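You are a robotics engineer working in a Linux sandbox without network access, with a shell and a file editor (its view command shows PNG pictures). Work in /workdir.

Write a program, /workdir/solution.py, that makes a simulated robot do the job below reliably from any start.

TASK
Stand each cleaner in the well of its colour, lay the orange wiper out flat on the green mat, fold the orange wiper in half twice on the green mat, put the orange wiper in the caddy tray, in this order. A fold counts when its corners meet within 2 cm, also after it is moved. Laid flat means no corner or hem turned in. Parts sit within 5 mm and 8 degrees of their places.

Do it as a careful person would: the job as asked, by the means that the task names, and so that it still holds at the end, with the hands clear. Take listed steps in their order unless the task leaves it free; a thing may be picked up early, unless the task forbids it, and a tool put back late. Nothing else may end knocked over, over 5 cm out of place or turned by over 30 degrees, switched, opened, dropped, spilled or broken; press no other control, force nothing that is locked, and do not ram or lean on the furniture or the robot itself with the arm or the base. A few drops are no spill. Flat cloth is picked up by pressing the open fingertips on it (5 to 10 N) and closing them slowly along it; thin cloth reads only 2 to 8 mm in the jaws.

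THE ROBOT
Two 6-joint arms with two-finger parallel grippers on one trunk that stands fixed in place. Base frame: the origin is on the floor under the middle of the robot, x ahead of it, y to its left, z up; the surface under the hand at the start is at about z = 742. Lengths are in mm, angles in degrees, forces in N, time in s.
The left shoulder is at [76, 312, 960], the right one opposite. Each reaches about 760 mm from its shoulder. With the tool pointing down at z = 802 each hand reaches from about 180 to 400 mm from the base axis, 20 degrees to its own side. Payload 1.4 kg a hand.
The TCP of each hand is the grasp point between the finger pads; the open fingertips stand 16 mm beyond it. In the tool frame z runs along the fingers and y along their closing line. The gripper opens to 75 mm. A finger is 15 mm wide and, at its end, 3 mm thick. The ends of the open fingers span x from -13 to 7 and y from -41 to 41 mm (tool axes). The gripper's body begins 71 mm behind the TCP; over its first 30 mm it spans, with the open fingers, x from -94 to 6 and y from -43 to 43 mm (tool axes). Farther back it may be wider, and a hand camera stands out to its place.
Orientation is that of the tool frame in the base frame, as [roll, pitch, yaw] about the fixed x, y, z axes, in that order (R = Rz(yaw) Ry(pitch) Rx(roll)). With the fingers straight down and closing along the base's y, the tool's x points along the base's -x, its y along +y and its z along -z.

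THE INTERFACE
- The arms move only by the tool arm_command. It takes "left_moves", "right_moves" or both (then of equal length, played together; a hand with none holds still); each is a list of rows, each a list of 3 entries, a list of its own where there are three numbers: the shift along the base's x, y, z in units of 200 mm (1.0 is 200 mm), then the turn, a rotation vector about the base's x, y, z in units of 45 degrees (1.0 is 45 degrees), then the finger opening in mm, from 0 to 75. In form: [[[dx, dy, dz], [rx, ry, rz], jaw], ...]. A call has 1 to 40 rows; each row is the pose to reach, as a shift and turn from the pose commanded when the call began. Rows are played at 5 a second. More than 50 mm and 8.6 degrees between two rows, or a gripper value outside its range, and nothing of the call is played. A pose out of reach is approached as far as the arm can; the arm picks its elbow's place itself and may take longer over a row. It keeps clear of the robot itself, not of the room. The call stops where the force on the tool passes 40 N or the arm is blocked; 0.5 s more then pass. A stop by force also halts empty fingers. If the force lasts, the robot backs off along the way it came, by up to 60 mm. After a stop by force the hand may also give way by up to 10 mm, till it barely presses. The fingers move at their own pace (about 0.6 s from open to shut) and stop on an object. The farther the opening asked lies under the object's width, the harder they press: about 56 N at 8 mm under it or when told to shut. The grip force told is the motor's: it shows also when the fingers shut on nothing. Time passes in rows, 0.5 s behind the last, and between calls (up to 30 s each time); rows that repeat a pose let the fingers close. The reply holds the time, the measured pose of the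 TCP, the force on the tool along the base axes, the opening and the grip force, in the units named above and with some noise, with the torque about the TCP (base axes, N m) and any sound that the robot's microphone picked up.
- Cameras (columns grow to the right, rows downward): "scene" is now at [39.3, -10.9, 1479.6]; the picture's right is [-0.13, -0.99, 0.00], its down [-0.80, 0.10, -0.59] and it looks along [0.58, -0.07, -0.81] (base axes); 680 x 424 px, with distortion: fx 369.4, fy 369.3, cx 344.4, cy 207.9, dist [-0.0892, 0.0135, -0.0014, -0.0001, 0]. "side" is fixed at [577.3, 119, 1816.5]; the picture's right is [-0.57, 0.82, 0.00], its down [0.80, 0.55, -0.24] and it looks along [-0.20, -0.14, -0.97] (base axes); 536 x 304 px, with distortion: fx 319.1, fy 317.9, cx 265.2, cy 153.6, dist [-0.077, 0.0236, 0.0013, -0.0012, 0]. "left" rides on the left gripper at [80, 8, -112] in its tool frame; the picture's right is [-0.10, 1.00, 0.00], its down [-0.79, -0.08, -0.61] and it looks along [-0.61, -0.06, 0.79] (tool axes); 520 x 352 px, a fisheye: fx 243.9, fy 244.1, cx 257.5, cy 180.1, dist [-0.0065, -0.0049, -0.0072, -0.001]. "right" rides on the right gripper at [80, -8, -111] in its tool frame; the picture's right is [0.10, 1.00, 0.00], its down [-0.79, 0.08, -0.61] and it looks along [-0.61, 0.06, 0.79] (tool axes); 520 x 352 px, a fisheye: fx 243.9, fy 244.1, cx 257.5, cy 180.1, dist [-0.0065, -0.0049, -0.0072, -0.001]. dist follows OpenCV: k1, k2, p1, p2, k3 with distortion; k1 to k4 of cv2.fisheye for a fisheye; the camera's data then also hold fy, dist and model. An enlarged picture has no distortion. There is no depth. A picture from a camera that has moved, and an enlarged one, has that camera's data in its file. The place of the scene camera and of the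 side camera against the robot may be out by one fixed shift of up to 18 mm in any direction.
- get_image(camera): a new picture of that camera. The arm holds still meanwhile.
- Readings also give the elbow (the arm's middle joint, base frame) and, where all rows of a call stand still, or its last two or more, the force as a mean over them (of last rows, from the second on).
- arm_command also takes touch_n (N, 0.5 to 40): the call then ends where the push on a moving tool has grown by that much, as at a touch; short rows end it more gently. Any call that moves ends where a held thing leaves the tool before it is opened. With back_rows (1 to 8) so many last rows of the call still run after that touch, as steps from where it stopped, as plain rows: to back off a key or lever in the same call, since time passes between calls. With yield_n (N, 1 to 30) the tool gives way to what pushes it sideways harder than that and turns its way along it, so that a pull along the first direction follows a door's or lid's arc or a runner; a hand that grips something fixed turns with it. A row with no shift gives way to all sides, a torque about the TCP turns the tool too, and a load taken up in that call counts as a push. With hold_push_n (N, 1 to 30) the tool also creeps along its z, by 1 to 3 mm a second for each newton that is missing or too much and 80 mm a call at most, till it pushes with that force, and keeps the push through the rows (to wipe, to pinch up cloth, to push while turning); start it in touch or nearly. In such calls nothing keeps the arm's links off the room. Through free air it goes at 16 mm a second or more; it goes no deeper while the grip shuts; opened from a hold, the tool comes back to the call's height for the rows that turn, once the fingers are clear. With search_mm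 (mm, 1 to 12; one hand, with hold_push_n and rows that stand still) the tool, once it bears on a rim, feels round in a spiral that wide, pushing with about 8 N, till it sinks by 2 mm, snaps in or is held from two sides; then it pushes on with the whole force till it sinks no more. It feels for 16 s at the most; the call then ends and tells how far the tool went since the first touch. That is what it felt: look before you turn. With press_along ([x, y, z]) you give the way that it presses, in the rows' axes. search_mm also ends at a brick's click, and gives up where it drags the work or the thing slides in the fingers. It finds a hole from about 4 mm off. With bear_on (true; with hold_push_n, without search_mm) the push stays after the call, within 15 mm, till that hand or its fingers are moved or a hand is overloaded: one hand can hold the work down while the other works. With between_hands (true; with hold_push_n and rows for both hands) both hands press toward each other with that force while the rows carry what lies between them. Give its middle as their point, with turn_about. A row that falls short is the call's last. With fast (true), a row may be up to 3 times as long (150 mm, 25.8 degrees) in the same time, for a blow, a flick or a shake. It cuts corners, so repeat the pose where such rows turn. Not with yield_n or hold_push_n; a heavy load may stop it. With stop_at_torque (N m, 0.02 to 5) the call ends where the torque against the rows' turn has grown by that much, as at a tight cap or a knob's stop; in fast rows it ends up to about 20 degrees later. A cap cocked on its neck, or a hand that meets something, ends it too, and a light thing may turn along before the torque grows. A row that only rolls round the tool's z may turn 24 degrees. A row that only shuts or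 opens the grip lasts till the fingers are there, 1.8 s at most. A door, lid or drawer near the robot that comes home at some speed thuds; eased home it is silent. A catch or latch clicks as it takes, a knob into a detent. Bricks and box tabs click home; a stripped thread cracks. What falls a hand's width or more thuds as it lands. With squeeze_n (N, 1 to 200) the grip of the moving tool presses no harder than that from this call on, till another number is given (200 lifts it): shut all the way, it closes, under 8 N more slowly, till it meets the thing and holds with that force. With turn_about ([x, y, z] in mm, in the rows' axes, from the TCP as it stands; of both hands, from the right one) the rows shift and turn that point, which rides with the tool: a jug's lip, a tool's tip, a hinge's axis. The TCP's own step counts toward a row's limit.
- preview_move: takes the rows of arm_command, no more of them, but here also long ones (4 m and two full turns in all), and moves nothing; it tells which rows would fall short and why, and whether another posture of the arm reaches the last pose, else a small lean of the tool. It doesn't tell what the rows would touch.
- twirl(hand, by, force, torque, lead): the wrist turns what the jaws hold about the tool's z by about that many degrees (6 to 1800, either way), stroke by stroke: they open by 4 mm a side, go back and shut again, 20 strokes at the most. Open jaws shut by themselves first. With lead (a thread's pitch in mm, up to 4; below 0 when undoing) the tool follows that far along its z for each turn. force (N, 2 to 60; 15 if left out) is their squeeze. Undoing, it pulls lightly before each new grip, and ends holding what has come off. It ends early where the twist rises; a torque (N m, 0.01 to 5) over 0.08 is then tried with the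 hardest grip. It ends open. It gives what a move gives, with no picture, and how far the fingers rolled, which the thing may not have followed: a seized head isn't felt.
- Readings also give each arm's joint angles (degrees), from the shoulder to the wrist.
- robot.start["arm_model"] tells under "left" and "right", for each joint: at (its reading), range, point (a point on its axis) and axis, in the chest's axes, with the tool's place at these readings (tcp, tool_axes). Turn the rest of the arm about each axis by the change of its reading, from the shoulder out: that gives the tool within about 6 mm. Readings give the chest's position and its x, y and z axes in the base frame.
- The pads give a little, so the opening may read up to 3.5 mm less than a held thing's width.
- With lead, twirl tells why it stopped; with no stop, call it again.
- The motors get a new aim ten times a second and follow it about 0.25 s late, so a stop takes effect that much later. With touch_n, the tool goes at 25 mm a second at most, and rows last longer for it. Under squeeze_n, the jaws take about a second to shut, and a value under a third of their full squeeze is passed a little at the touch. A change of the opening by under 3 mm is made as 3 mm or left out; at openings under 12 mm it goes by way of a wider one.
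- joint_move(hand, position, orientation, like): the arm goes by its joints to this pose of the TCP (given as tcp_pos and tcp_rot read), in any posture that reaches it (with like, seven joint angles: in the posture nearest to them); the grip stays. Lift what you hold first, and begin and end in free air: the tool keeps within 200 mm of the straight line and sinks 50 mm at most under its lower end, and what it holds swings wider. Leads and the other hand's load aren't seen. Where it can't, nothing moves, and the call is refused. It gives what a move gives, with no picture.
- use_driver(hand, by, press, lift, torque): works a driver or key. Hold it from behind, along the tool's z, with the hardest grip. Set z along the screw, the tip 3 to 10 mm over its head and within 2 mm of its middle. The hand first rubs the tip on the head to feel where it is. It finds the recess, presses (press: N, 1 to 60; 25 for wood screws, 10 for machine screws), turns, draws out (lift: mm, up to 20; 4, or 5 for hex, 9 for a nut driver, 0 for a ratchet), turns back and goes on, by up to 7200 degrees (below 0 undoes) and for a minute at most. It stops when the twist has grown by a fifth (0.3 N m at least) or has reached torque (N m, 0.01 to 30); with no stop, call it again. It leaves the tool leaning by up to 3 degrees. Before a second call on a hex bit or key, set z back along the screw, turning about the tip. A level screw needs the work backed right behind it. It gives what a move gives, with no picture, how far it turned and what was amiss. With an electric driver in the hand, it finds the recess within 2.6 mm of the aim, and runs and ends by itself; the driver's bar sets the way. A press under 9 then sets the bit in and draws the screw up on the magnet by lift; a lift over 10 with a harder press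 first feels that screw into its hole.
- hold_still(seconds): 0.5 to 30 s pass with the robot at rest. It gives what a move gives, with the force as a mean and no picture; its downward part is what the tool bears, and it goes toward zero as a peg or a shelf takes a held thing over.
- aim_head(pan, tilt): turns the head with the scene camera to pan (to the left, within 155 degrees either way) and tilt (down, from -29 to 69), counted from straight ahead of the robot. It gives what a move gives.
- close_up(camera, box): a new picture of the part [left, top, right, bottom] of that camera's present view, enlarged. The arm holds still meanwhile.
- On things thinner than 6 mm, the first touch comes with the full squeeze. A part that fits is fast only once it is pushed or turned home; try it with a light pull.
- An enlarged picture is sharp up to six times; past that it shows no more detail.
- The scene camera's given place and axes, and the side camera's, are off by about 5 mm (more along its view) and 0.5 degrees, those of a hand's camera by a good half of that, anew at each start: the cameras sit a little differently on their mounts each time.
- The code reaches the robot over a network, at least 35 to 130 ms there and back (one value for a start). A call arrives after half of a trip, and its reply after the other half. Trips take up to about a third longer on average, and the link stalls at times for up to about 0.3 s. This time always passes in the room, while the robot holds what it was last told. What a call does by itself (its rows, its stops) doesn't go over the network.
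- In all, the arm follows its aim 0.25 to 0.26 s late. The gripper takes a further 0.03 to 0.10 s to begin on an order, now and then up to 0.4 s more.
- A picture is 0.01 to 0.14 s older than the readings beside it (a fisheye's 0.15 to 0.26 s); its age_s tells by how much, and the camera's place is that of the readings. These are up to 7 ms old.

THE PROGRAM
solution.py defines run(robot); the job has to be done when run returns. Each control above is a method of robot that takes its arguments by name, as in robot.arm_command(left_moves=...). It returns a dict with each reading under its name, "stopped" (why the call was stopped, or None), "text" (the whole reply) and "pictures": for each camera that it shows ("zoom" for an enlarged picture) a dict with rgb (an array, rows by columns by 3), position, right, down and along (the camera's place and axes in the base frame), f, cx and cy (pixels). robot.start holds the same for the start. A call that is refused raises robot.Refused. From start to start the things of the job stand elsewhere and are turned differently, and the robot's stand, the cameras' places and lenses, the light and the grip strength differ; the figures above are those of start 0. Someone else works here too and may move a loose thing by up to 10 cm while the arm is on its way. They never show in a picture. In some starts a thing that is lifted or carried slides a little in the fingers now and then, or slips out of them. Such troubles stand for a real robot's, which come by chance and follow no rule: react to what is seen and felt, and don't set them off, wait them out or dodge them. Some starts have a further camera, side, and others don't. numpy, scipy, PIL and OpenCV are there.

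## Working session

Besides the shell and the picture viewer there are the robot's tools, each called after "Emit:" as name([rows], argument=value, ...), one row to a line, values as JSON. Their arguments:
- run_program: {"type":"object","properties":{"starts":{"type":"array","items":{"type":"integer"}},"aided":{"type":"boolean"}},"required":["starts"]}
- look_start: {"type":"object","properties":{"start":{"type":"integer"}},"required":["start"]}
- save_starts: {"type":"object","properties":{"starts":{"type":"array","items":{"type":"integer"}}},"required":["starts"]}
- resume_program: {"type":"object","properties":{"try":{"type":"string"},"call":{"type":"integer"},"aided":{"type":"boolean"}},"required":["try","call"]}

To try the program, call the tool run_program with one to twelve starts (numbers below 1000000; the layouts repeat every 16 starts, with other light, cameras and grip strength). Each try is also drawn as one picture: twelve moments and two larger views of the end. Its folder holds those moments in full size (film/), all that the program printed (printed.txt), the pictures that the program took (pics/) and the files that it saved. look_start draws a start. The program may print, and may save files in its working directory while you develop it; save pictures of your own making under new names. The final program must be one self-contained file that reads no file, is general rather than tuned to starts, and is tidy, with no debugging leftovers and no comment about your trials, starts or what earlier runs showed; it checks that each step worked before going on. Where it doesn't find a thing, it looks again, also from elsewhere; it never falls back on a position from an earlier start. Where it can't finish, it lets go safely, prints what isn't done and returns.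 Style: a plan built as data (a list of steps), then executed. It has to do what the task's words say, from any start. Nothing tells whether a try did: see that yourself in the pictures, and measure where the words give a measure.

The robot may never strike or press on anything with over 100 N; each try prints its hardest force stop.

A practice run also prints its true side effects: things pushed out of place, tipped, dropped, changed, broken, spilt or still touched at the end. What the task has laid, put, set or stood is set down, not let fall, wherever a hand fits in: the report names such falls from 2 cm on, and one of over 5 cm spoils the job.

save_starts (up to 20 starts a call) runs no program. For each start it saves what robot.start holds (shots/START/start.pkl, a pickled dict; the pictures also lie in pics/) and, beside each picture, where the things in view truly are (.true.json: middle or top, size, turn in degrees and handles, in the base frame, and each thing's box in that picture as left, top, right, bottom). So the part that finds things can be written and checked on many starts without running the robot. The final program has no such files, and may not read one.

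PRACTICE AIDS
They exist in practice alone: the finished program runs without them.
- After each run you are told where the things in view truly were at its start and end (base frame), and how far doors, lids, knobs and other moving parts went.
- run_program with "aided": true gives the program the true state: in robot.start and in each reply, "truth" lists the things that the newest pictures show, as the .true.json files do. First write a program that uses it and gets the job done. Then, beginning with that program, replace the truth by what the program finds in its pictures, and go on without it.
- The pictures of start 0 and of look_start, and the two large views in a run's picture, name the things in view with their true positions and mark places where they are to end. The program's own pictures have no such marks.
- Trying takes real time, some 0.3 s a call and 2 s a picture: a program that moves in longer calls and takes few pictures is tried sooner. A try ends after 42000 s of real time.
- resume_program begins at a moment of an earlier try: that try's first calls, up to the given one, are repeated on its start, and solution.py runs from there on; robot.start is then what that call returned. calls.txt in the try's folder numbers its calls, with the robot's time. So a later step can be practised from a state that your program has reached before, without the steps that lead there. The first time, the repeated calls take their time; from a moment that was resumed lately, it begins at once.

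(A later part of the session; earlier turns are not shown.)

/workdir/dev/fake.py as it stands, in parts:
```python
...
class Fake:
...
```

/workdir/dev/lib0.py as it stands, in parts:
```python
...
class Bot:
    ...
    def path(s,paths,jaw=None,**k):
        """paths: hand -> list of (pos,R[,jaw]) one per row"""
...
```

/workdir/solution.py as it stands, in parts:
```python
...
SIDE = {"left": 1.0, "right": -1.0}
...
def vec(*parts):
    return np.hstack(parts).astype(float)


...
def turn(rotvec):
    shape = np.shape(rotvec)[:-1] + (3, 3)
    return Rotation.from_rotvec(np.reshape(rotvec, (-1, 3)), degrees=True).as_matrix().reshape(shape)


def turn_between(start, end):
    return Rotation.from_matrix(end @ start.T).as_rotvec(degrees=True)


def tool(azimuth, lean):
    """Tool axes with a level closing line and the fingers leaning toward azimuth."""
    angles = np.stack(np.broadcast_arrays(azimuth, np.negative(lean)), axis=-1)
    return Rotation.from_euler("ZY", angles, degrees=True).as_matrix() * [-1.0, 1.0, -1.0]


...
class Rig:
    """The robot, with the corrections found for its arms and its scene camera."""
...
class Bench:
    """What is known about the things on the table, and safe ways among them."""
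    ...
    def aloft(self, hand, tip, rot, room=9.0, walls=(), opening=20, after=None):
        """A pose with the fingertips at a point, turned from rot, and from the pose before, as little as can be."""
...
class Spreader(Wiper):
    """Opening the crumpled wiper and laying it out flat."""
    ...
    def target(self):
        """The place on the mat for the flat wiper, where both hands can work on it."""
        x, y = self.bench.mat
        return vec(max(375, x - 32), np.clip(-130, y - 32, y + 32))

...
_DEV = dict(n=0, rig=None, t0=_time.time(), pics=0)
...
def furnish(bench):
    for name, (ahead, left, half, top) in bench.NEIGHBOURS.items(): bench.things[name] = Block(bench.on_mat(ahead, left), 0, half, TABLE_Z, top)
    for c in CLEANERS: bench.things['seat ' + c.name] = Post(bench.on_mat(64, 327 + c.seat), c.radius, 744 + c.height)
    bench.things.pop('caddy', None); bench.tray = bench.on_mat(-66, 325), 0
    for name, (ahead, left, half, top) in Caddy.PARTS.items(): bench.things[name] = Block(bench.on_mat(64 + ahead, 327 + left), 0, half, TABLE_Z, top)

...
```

View /workdir/v/m.png

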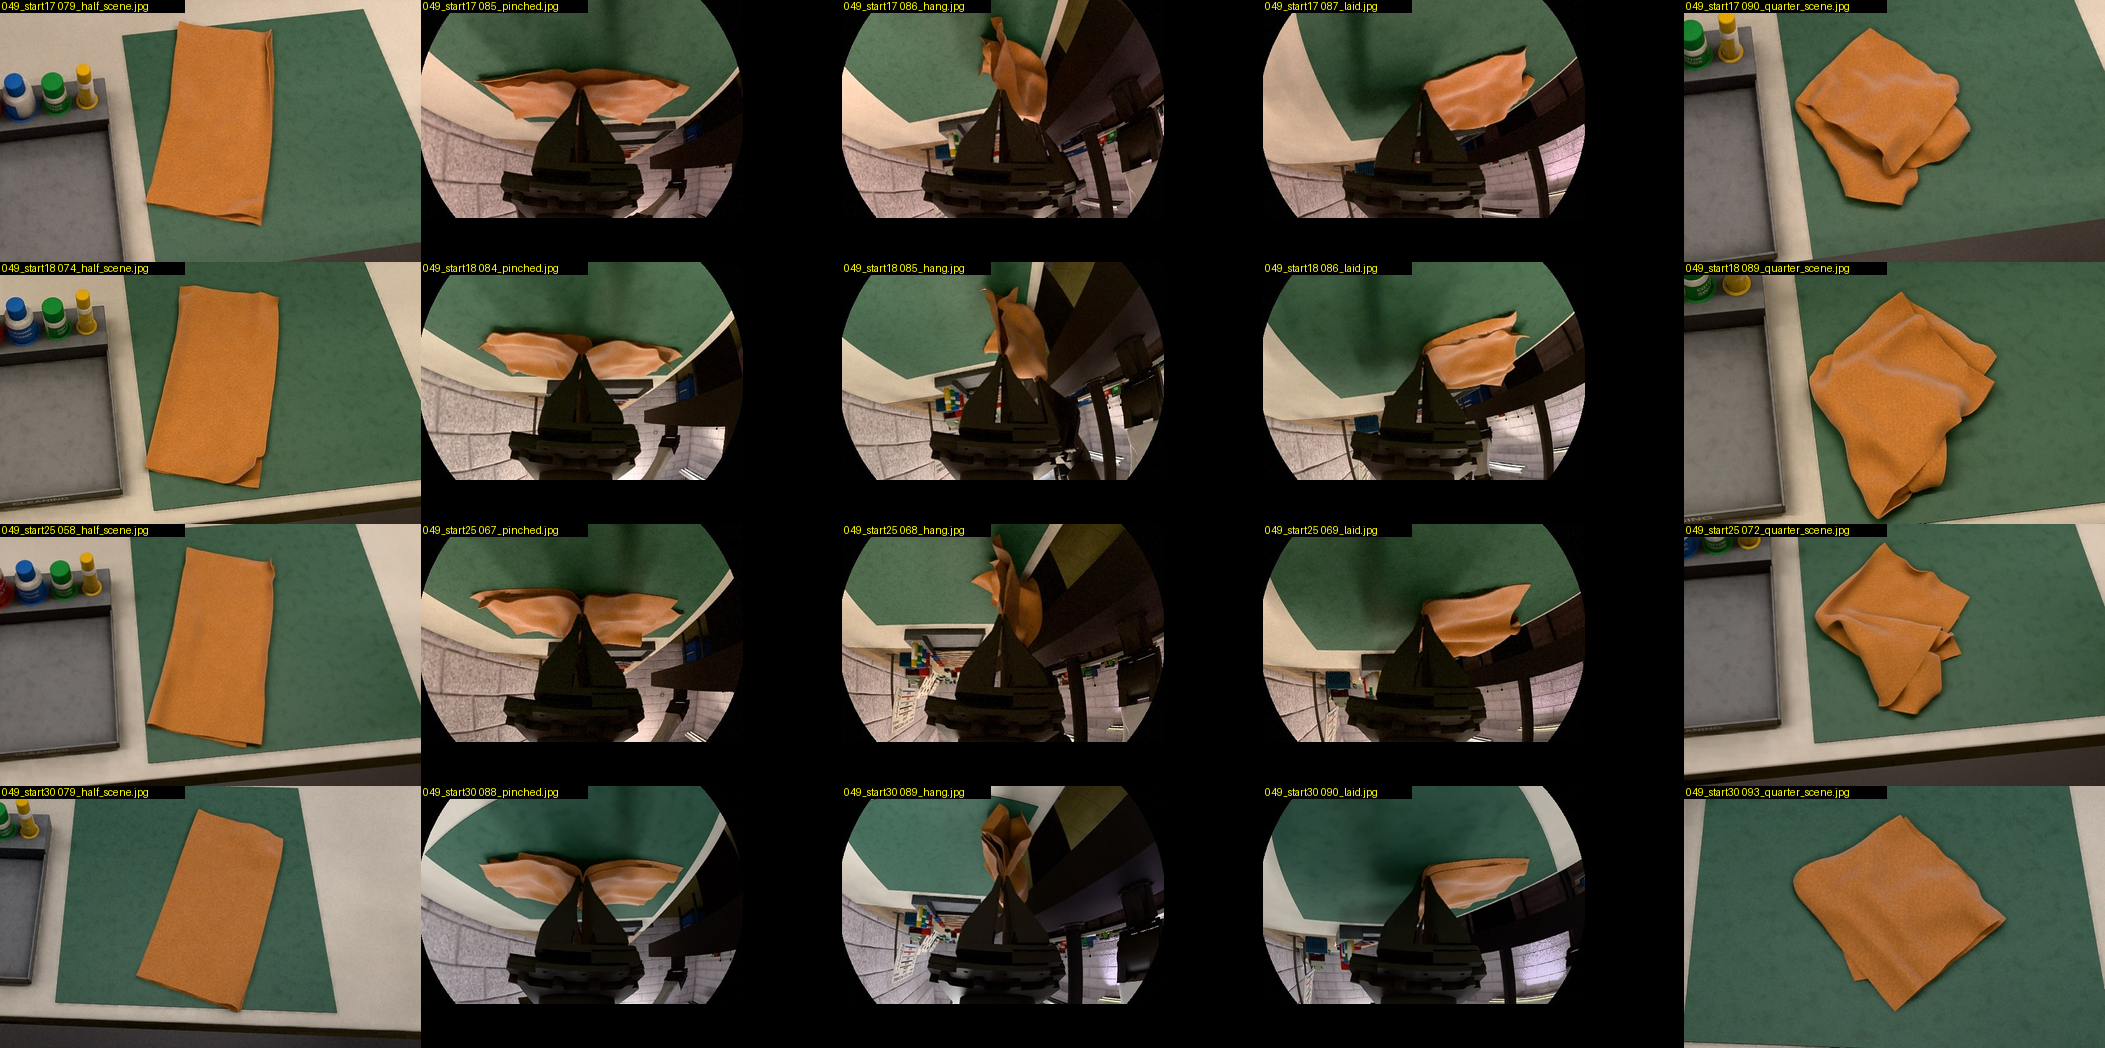

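```bash
cd /workdir
sed -n 1,298p src/10_geometry.py; cat /tmp/dry/k.py; cat dev/fake.py
```

```text
"""Stand four cleaners in their wells, then spread, fold and stow a wiper.

Lengths are in mm and angles in degrees. Places are given in a frame that is
the robot's base frame as the scene camera sees it, levelled on the green mat.
"""
import contextlib
import functools
import itertools
from collections import namedtuple

import cv2
import numpy as np
from scipy import ndimage, optimize
from scipy.spatial import KDTree
from scipy.spatial.transform import Rotation

HANDS = ("left", "right")
OTHER = {"left": "right", "right": "left"}
SIDE = {"left": 1.0, "right": -1.0}
UP = np.array([0.0, 0.0, 1.0])

MAT_Z, MAT_SIZE = 742.0, 381.0
TABLE_Z = 740.0
WIPER_SIZE = 296.0
FINGERTIP = np.array([0.0, 0.0, 14.0])

Pose = namedtuple("Pose", "pos rot")


class Trouble(Exception):
    """A step did not work out."""


# ---------------------------------------------------------------- geometry

def vec(*parts):
    return np.hstack(parts).astype(float)


def length(v):
    return np.linalg.norm(v, axis=-1)


def unit(v):
    return v / np.maximum(length(v), 1e-9)[..., None]


def heading(v):
    return np.degrees(np.arctan2(v[..., 1], v[..., 0]))


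def toward(angle):
    angle = np.radians(angle)
    return np.stack([np.cos(angle), np.sin(angle)], axis=-1)


def leftward(v):
    return np.stack([-v[..., 1], v[..., 0]], axis=-1)


def wrap(angle, period=360.0):
    return (angle + period / 2) % period - period / 2


def at_height(xy, z):
    xy = np.asarray(xy, float)[..., :2]
    return np.concatenate([xy, np.broadcast_to(z, xy.shape[:-1])[..., None]], axis=-1)


def turn(rotvec):
    shape = np.shape(rotvec)[:-1] + (3, 3)
    return Rotation.from_rotvec(np.reshape(rotvec, (-1, 3)), degrees=True).as_matrix().reshape(shape)


def turn_between(start, end):
    return Rotation.from_matrix(end @ start.T).as_rotvec(degrees=True)


def tool(azimuth, lean):
    """Tool axes with a level closing line and the fingers leaning toward azimuth."""
    angles = np.stack(np.broadcast_arrays(azimuth, np.negative(lean)), axis=-1)
    return Rotation.from_euler("ZY", angles, degrees=True).as_matrix() * [-1.0, 1.0, -1.0]


def azimuth_of(pose):
    return heading(-leftward(pose.rot[:2, 1]))


def tip_pose(point, rot):
    """The pose that puts the fingertips at a point."""
    return Pose(point - rot @ FINGERTIP, rot)


def tip_of(pose):
    return pose.pos + pose.rot @ FINGERTIP


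def stacked(poses):
    return Pose(*map(np.array, zip(*poses)))


def shifted(pose, shift):
    return Pose(pose.pos + shift, pose.rot)


def between(start, end, share):
    return Pose(start.pos + share * (end.pos - start.pos),
                turn(share * turn_between(start.rot, end.rot)) @ start.rot)


# --------------------------------------------------------- arm and gripper

class Arm:
    """The joints of one arm, and how far the hand truly lies from its readings."""

    LIMITS = np.array([[-110.0, -60, 26, -88, -70, -118], [110, 118, 170, 88, 70, 118]])
    WRIST, MOTOR = vec(44.0, 0.0, 166.3), 42.0  # from the wrist to the TCP; the radius of the wrist's motor
    SAG = vec(0, 0.065, 0.1, 0.25, 0.7, 0)  # degrees for each N m that a joint bears
    # The errors are: six joint zeros, shift and tilt of the base, turn and shift of the camera.
    USUAL_ERRORS = vec(0, -0.6, 0.3, np.zeros(6), 0.1, -0.7, np.zeros(6))
    ERROR_SPREAD = vec(0.5, 0.5, 0.5, 1.3, 1.5, 3, 5, 5, 5, 0.2, 0.3, 0.3, 0.3, 0.3, 2.8, 2.8, 2.8)

    def __init__(self, hand):
        self.base = vec(60, 300 * SIDE[hand], 960)
        self.errors = self.USUAL_ERRORS

    def bearing(self, point):
        return heading(point[..., :2] - self.base[:2])

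    def angles(self, pose):
        """Joint angles, from the base to the wrist, for one pose or an array of them."""
        upper_arm, forearm = 264.0, np.hypot(245.0, 60.0)
        wrist = pose.pos - pose.rot @ self.WRIST - self.base
        swing = heading(wrist)
        hand = turn(-np.multiply.outer(swing, UP)) @ pose.rot * [-1, 1, -1]
        pitch = np.arctan2(hand[..., 0, 2], hand[..., 2, 2])
        out = length(wrist[..., :2]) - 20.0 + 74.0 * np.sin(pitch)
        rise = wrist[..., 2] + 74.0 * np.cos(pitch)
        bend = np.arccos(np.clip((out ** 2 + rise ** 2 - upper_arm ** 2 - forearm ** 2)
                                 / (2 * upper_arm * forearm), -1, 1))
        shoulder = np.arctan2(out, rise) - np.arctan2(forearm * np.sin(bend), upper_arm + forearm * np.cos(bend))
        elbow = bend + np.arctan2(60.0, 245.0)
        return np.degrees(np.stack([np.radians(swing), shoulder, elbow, pitch + np.pi - shoulder - elbow,
                                    -np.arcsin(np.clip(hand[..., 1, 2], -1, 1)),
                                    np.arctan2(hand[..., 1, 0], hand[..., 1, 1])], axis=-1))

    def links(self, angles):
        """Axis and place of each joint, and the pose of the tool."""
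        axes, places, place, rot = [], [], self.base, np.eye(3)
        chain = ((2, (20, 0, 0)), (1, (0, 0, 264)), (1, (-60, 0, 245)),
                 (1, (0, 0, -74)), (0, (0, 0, 0)), (2, (-44, 0, -166.3)))
        for angle, (axis, link) in zip(angles - [0, 0, 0, 180, 0, 0], chain):
            axes.append(rot[:, axis])
            places.append(place)
            rot = rot @ turn(angle * np.eye(3)[axis])
            place = place + rot @ link
        return np.array(axes), np.array(places), Pose(place, rot * [-1, 1, -1])

    def slack(self, angles):
        """How far the joints stand from their readings."""
        axes, places, pose = self.links(angles)
        centres = np.vstack([(places[1:4] + places[2:5]) / 2,
                             places[4] + [[0, 0, 30], [15, 0, 90]] @ pose.rot.T])
        moments = np.cross(centres - places[:, None], -0.00981 * UP) * vec(1.2, 1.0, 0.4, 0.4, 0.7)[:, None]
        return self.errors[:6] + self.SAG * np.triu(np.einsum("jmk,jk->jm", moments, axes), -1).sum(axis=1)

    def true(self, read):
        angles, tilt = self.angles(read), turn(vec(self.errors[9:11], 0))
        pose = self.links(angles + self.slack(angles))[2]
        return Pose(self.base + self.errors[6:9] + tilt @ (pose.pos - self.base), tilt @ pose.rot)

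    def true_angles(self, pose):
        tilt = turn(vec(self.errors[9:11], 0))
        return self.angles(Pose(self.base + (pose.pos - self.base - self.errors[6:9]) @ tilt, tilt.T @ pose.rot))

    def told(self, pose):
        """What the arm has to read for the hand to be truly at this pose."""
        angles = self.true_angles(pose)
        return self.links(angles - self.slack(angles))[2]

    def room(self, pose):
        """Degrees left to the nearest joint limit; below 0 if out of reach."""
        angles = self.true_angles(pose) - self.errors[:6]
        return np.minimum(angles - self.LIMITS[0], self.LIMITS[1] - angles).min(axis=-1)

    def motor(self, pose):
        """The middle of the motor that stands out from the wrist, for one pose or an array of them."""
        wrist = pose.pos - pose.rot @ self.WRIST
        return wrist + 70 * unit(np.cross(pose.rot[..., 2], at_height(leftward(wrist[..., :2] - self.base[:2]), 0)))

    def limbs(self, pose):
        """The upper arm, the forearm and the wrist, as obstacles to the other hand."""
        joints, motor = self.links(self.true_angles(pose))[1], self.motor(pose)
        return [Link(joints[1], joints[2], 60.0), Link(joints[2], joints[3], 55.0),
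                Link(joints[3], motor, self.MOTOR), Link(joints[4], motor, self.MOTOR)]

    def clearance(self, pose, points, obstacles):
        """The least distance from points of the tool, and from the wrist's motor, to the obstacles."""
        motor = self.motor(pose)
        return np.min([clearance(pose, points, obstacles)]
                      + [thing.distance(motor) - self.MOTOR for thing in obstacles if not isinstance(thing, Wall)], axis=0)

    def camera(self, read, mount):
        """The true pose of a camera that is said to sit at mount in the tool frame."""
        pose = self.true(read)
        return Pose(pose.pos + pose.rot @ (mount.pos + self.errors[14:]),
                    pose.rot @ turn(self.errors[11:14]) @ mount.rot)

    def swing_to(self, start, end, draw):
        """Poses on the way that turns all joints evenly, with the hand drawn in on the way by draw."""
        first, last = self.angles(start), self.angles(end)
        poses = []
        for share in np.linspace(0, 1, 21)[1:-1]:
            pose = self.links(first + (last - first) * share)[2]
            poses.append(shifted(pose, vec(-draw * np.sin(np.pi * share) * toward(self.bearing(pose.pos)), 0)))
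        return poses + [end]


def gripper_points(opening):
    """Points on the surface of the hand, in the tool frame."""
    points = []
    for z, back, thick in ((15, -8, 3), (5, -13, 4), (-5, -21, 7), (-16, -30, 10), (-28, -41, 15),
                           (-39, -55, 22), (-48, -72, 29), (-55, -95, 31), (-70, -95, 31)):
        for x in np.linspace(back, 7, 2 + int(-back / 14)):
            points += [(x, side * (opening / 2 + out), z)
                       for side in (-1, 1) for out in np.linspace(0, thick, 2 + thick // 16)]
    points += itertools.product(np.linspace(-94, 6, 8), np.linspace(-46, 46, 7), (-64, -88))
    for z in (-105, -125, -145, -170, -200, -240):
        points += [(*(vec(-44, 0) + 32 * toward(angle)), z) for angle in range(0, 360, 30)]
    points += [(x, 0, -118) for x in range(0, 70, 14)]
    points += itertools.product((66, 84, 102), (-22, 0, 22), (-102, -120, -138))
    return np.array(points, float)


class Post(namedtuple("Post", "centre radius top")):
    """An upright cylinder that stands on the table."""

    def distance(self, points):
        flat = np.sqrt((points[..., 0] - self.centre[0]) ** 2 + (points[..., 1] - self.centre[1]) ** 2)
        return outside(flat - self.radius, points[..., 2] - self.top)


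class Block(namedtuple("Block", "centre yaw half bottom top")):
    """An upright box."""

    def distance(self, points):
        (cos, sin), x, y = toward(self.yaw), points[..., 0] - self.centre[0], points[..., 1] - self.centre[1]
        flat = outside(abs(x * cos + y * sin) - self.half[0], abs(y * cos - x * sin) - self.half[1])
        return outside(flat, np.maximum(points[..., 2] - self.top, self.bottom - points[..., 2]))


class Wall(namedtuple("Wall", "point normal")):
    """An upright plane; the free side is the one that the normal points to."""

    def distance(self, points):
        return (points[..., :2] - self.point) @ self.normal


class Link(namedtuple("Link", "start end radius")):
    """A rod with round ends."""

    def distance(self, points):
        along = self.end - self.start
        share = np.clip((points - self.start) @ along / (along @ along), 0, 1)
        return length(points - self.start - share[..., None] * along) - self.radius


class Cloud(KDTree):
    """A thing that is known by points on its surface."""

    def distance(self, points):
        return self.query(points, distance_upper_bound=90)[0].clip(max=90) - 8


def walls_between(tips):
    """For each hand, a wall half way to the other hand's fingertips, if that hand is at work too."""
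    return {hand: [Wall((tip + tips[OTHER[hand]])[:2] / 2, unit((tip - tips[OTHER[hand]])[:2]))]
            if len(tips) > 1 else [] for hand, tip in tips.items()}


def outside(a, b):
    return np.sqrt(np.maximum(a, 0) ** 2 + np.maximum(b, 0) ** 2) + np.minimum(np.maximum(a, b), 0)


def placed(pose, points):
    """Where points of the tool are, for one pose or an array of them."""
    return points @ np.swapaxes(pose.rot, -1, -2) + pose.pos[..., None, :]


def clearance(pose, points, obstacles):
    """The least distance from points of the tool to the obstacles, for one pose or an array of them."""
    cloud = placed(pose, points)
    return np.min([thing.distance(cloud).min(axis=-1) for thing in obstacles], axis=0)


ROBOT_BODY = {"shelf": Block(vec(0, 0), 0.0, (170.0, 410.0), 805.0, 865.0),
              "left shoulder": Post(vec(60, 300), 76.0, 1030.0), "right shoulder": Post(vec(60, -300), 76.0, 1030.0)}
TABLE = Block(vec(0, 0), 0.0, (2000.0, 2000.0), 0.0, MAT_Z)
import sys,time; sys.path[:0]=['/workdir','/workdir/dev']
import solution as S, numpy as np, os
from fake import Fake
from solution import *
if os.path.exists('dev.log'): os.remove('dev.log')
for n in 'MARK SHOT DIST HAND PEEK ARCH FLAPS JAWS'.split(): setattr(S,n,lambda *a,**k:0)
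S.Folder.bare_strip=lambda self,hem,along:(hem,8)
S.stagger=lambda *a:20; S._DEV['top']=0; S._DEV['truth']={'green mat':{'top':[0,0,0]}}
for st,mat in ((8,(360,-95)),(2,(410,-245)),(1,(360,-245)),(11,(360,-45)),(14,(410,-95))):
    r=Fake(st); rig=Rig(r); bench=Bench(rig); bench.mat=vec(mat); S._DEV['rig']=rig; furnish(bench)
    P={h:rig.pose(h) for h in HANDS}; J={h:75 for h in HANDS}; worst=[99,99,99,99,0]; where=['']*5
    def check(h,p,R,j):
        P[h]=rig.arms[h].true(Pose(p,R)); J[h]=j; room=rig.arms[h].room(P[h]); c=rig.arms[h].clearance(P[h],gripper_points(j),bench.obstacles())
        g=KDTree(placed(P[OTHER[h]],gripper_points(J[OTHER[h]]))).query(placed(P[h],gripper_points(j)))[0].min()
        l=rig.arms[h].clearance(P[h],gripper_points(j),rig.arms[OTHER[h]].limbs(P[OTHER[h]]))
        for k,v in enumerate([room,c,g,l,-np.degrees(np.arccos(-P[h].rot[2,2]))]):
            if v<worst[k]: worst[k]=v; where[k]=f'{h[0]}{tip_of(P[h]).astype(int)}' if v<(3 if k<4 else -50) else ''
    r.check=check
    def arm_command(_f=r.arm_command,**k):
        if 'left_moves' in k and 'right_moves' in k:
            r.check=None; p0={h:rig.reading(h) for h in HANDS}; out=_f(**k); r.check=check
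            for rows in zip(k['left_moves'],k['right_moves']):
                for h,(d,t,j) in zip(HANDS,rows): P[h]=rig.arms[h].true(Pose(p0[h].pos+200*vec(d),turn(45*vec(t))@p0[h].rot)); J[h]=j
                for h,(d,t,j) in zip(HANDS,rows): check(h,p0[h].pos+200*vec(d),turn(45*vec(t))@p0[h].rot,j)
            return out
        return _f(**k)
    r.arm_command=arm_command
    def poly(pts):
        pts=np.array(pts,float); return Outline(np.vstack([np.linspace(a,b,int(length(b-a)/2),endpoint=False) for a,b in zip(pts,np.roll(pts,-1,0))]))
    def rect(c,yaw,a,b): return poly([c+i*a*toward(yaw)+j*b*toward(yaw+90) for i,j in ((-1,-1),(1,-1),(1,1),(-1,1))])
    sp=Spreader(bench); w=Folder(bench); y=mat[1]
    flat=rect(sp.target(),0,146,146); half=rect(vec(384,np.clip(-135,y-70,y+58)),72,73,146); quarter=rect(vec(400,52+np.clip(-105,y-100,y+68))-62*toward(30),30,73,73)
    bench.park(*HANDS); print(mat)
    for name,shape,f in (('drag',quarter,lambda:sp.drag(quarter)),('lay',flat,lambda:(setattr(sp,'last_held',[flat.middle+[-140,140],flat.middle+[-140,-140]]),sp.lay(sp.pair(flat)))),('fold1',flat,w.fold_once),('sq1',half,lambda:inspect(w,w.FIRST,'')),('fold2',half,w.fold_again),('sq2',quarter,lambda:inspect(w,w.SECOND,'')),('stow',quarter,w.stow)):
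        if len(sys.argv)>1 and name not in sys.argv: continue
        S.Wiper.outline=lambda self:shape; worst[:]=[99,99,99,99,0]; t=time.time(); t0=r.s['t']
        try: f()
        except Trouble as e: print(e); bench.park(*HANDS)
        print('  ',name,round(r.s['t']-t0),'s room/clear/gap/limb/tilt',np.round(worst).astype(int),*where)
"""kinematic dry run of solution.py with a fake robot (no vision)"""
import sys,pickle,numpy as np,os
from scipy.spatial.transform import Rotation as Rt
class Fake:
    class Refused(Exception): pass
    def __init__(s,start): 
        s.start=pickle.load(open(f'/workdir/shots/{start}/start.pkl','rb')); s.s={k:v for k,v in s.start.items() if k!='pictures'}; s.check=None
    def arm_command(s,**k):
        for h in ('left','right'):
            rows=k.get(h+'_moves')
            if not rows: continue
            p0=np.array(s.s[h+'_tcp_pos']); R0=Rt.from_euler('xyz',s.s[h+'_tcp_rot'],degrees=True); p,R=p0,R0
            for d,r,j in rows:
                pn=p0+200*np.array(d); Rn=Rt.from_rotvec(45*np.array(r),degrees=True)*R0
                if np.linalg.norm(pn-p)>50 or np.degrees((Rn*R.inv()).magnitude())>8.6: raise s.Refused('step')
                p,R=pn,Rn
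                if s.check: s.check(h,p,R.as_matrix(),j)
            s.s[h+'_tcp_pos']=list(p); s.s[h+'_tcp_rot']=list(R.as_euler('xyz',degrees=True)); s.s[h+'_width']=max(j,3)
        s.s['t']+=.5+len(rows or k.get('left_moves'))/5
        return dict(s.s,stopped=None,text='')
    def __getattr__(s,n): return lambda **k: dict(s.s,stopped=None,text='',pictures=dict(s.start['pictures'],zoom=s.start['pictures']['scene']))
```

```bash
cd /tmp/dry && cat > r1.py <<'E'
import sys; sys.path[:0]=['/workdir','/workdir/dev']
import solution as S
from fake import Fake
from solution import *
for st,mat in ((2,(410,-245)),(8,(360,-145)),(11,(360,-45))):
    r=Fake(st); rig=Rig(r); bench=Bench(rig); bench.mat=vec(mat); S._DEV['rig']=rig; furnish(bench); t=Spreader(bench).target(); print(mat,t)
    for h,az in (('left',-88),('right',-88),('right',88)):
        out=[]
        for x,z,tilt in ((215,240,0),(215,330,0),(240,240,0),(280,45,0),(280,45,-30),(280,5,0),(470,45,30),(470,5,0),(520,5,0),(600,240,0)):
            rot=turn([0,-tilt,0])@tool(az,0)
            try: p=bench.aloft(h,vec(x,t[1]+SIDE[h]*132,742+z),rot,opening=4); out.append(str(turn_between(rot,p.rot).round().astype(int).tolist()).replace(' ',''))
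            except Trouble: out.append('-')
        print('  ',h,az,*out)
E
python r1.py
```

```text
(410, -245) [ 378. -213.]
   left -88 [-11,-10,0] [-21,-18,0] [-11,-10,0] [0,0,0] [-8,-6,0] [0,0,0] [0,0,0] [-4,-21,0] [-14,-16,-20] [-21,-45,-9]
   right -88 [-2,-10,0] [-18,-30,0] [-1,-5,0] [0,0,0] [0,0,0] [0,0,0] [0,0,0] [0,0,0] [0,0,0] [5,-20,-10]
   right 88 [-2,-10,0] [0,-35,-19] [-1,-5,0] [0,0,0] [0,0,0] [0,0,0] [0,0,0] [0,0,0] [0,0,0] [4,-21,0]
(360, -145) [ 375. -130.]
   left -88 [-4,-3,0] [-19,-9,-10] [-4,-3,0] [0,0,0] [-1,-5,0] [0,0,0] [0,0,0] [5,-9,0] [-11,-10,0] [-21,-36,0]
   right -88 [2,-10,0] [-14,-40,19] [1,-5,0] [0,0,0] [0,0,0] [0,0,0] [0,0,0] [0,0,0] [0,0,0] [4,-21,0]
   right 88 [-2,-10,0] [18,-30,0] [-1,-5,0] [0,0,0] [0,0,0] [0,0,0] [0,0,0] [0,0,0] [0,0,0] [-5,-20,10]
(360, -45) [375. -77.]
   left -88 [-1,-5,0] [-16,-13,0] [-1,-5,0] [0,0,0] [0,0,0] [0,0,0] [0,0,0] [0,0,0] [-1,-5,0] [-18,-30,0]
   right -88 [5,-9,0] [18,-30,0] [1,-5,0] [0,0,0] [0,0,0] [0,0,0] [0,0,0] [0,0,0] [0,0,0] [4,-21,0]
   right 88 [-1,-5,0] [18,-30,0] [-1,-5,0] [0,0,0] [0,0,0] [0,0,0] [0,0,0] [0,0,0] [0,0,0] [-5,-28,0]
```

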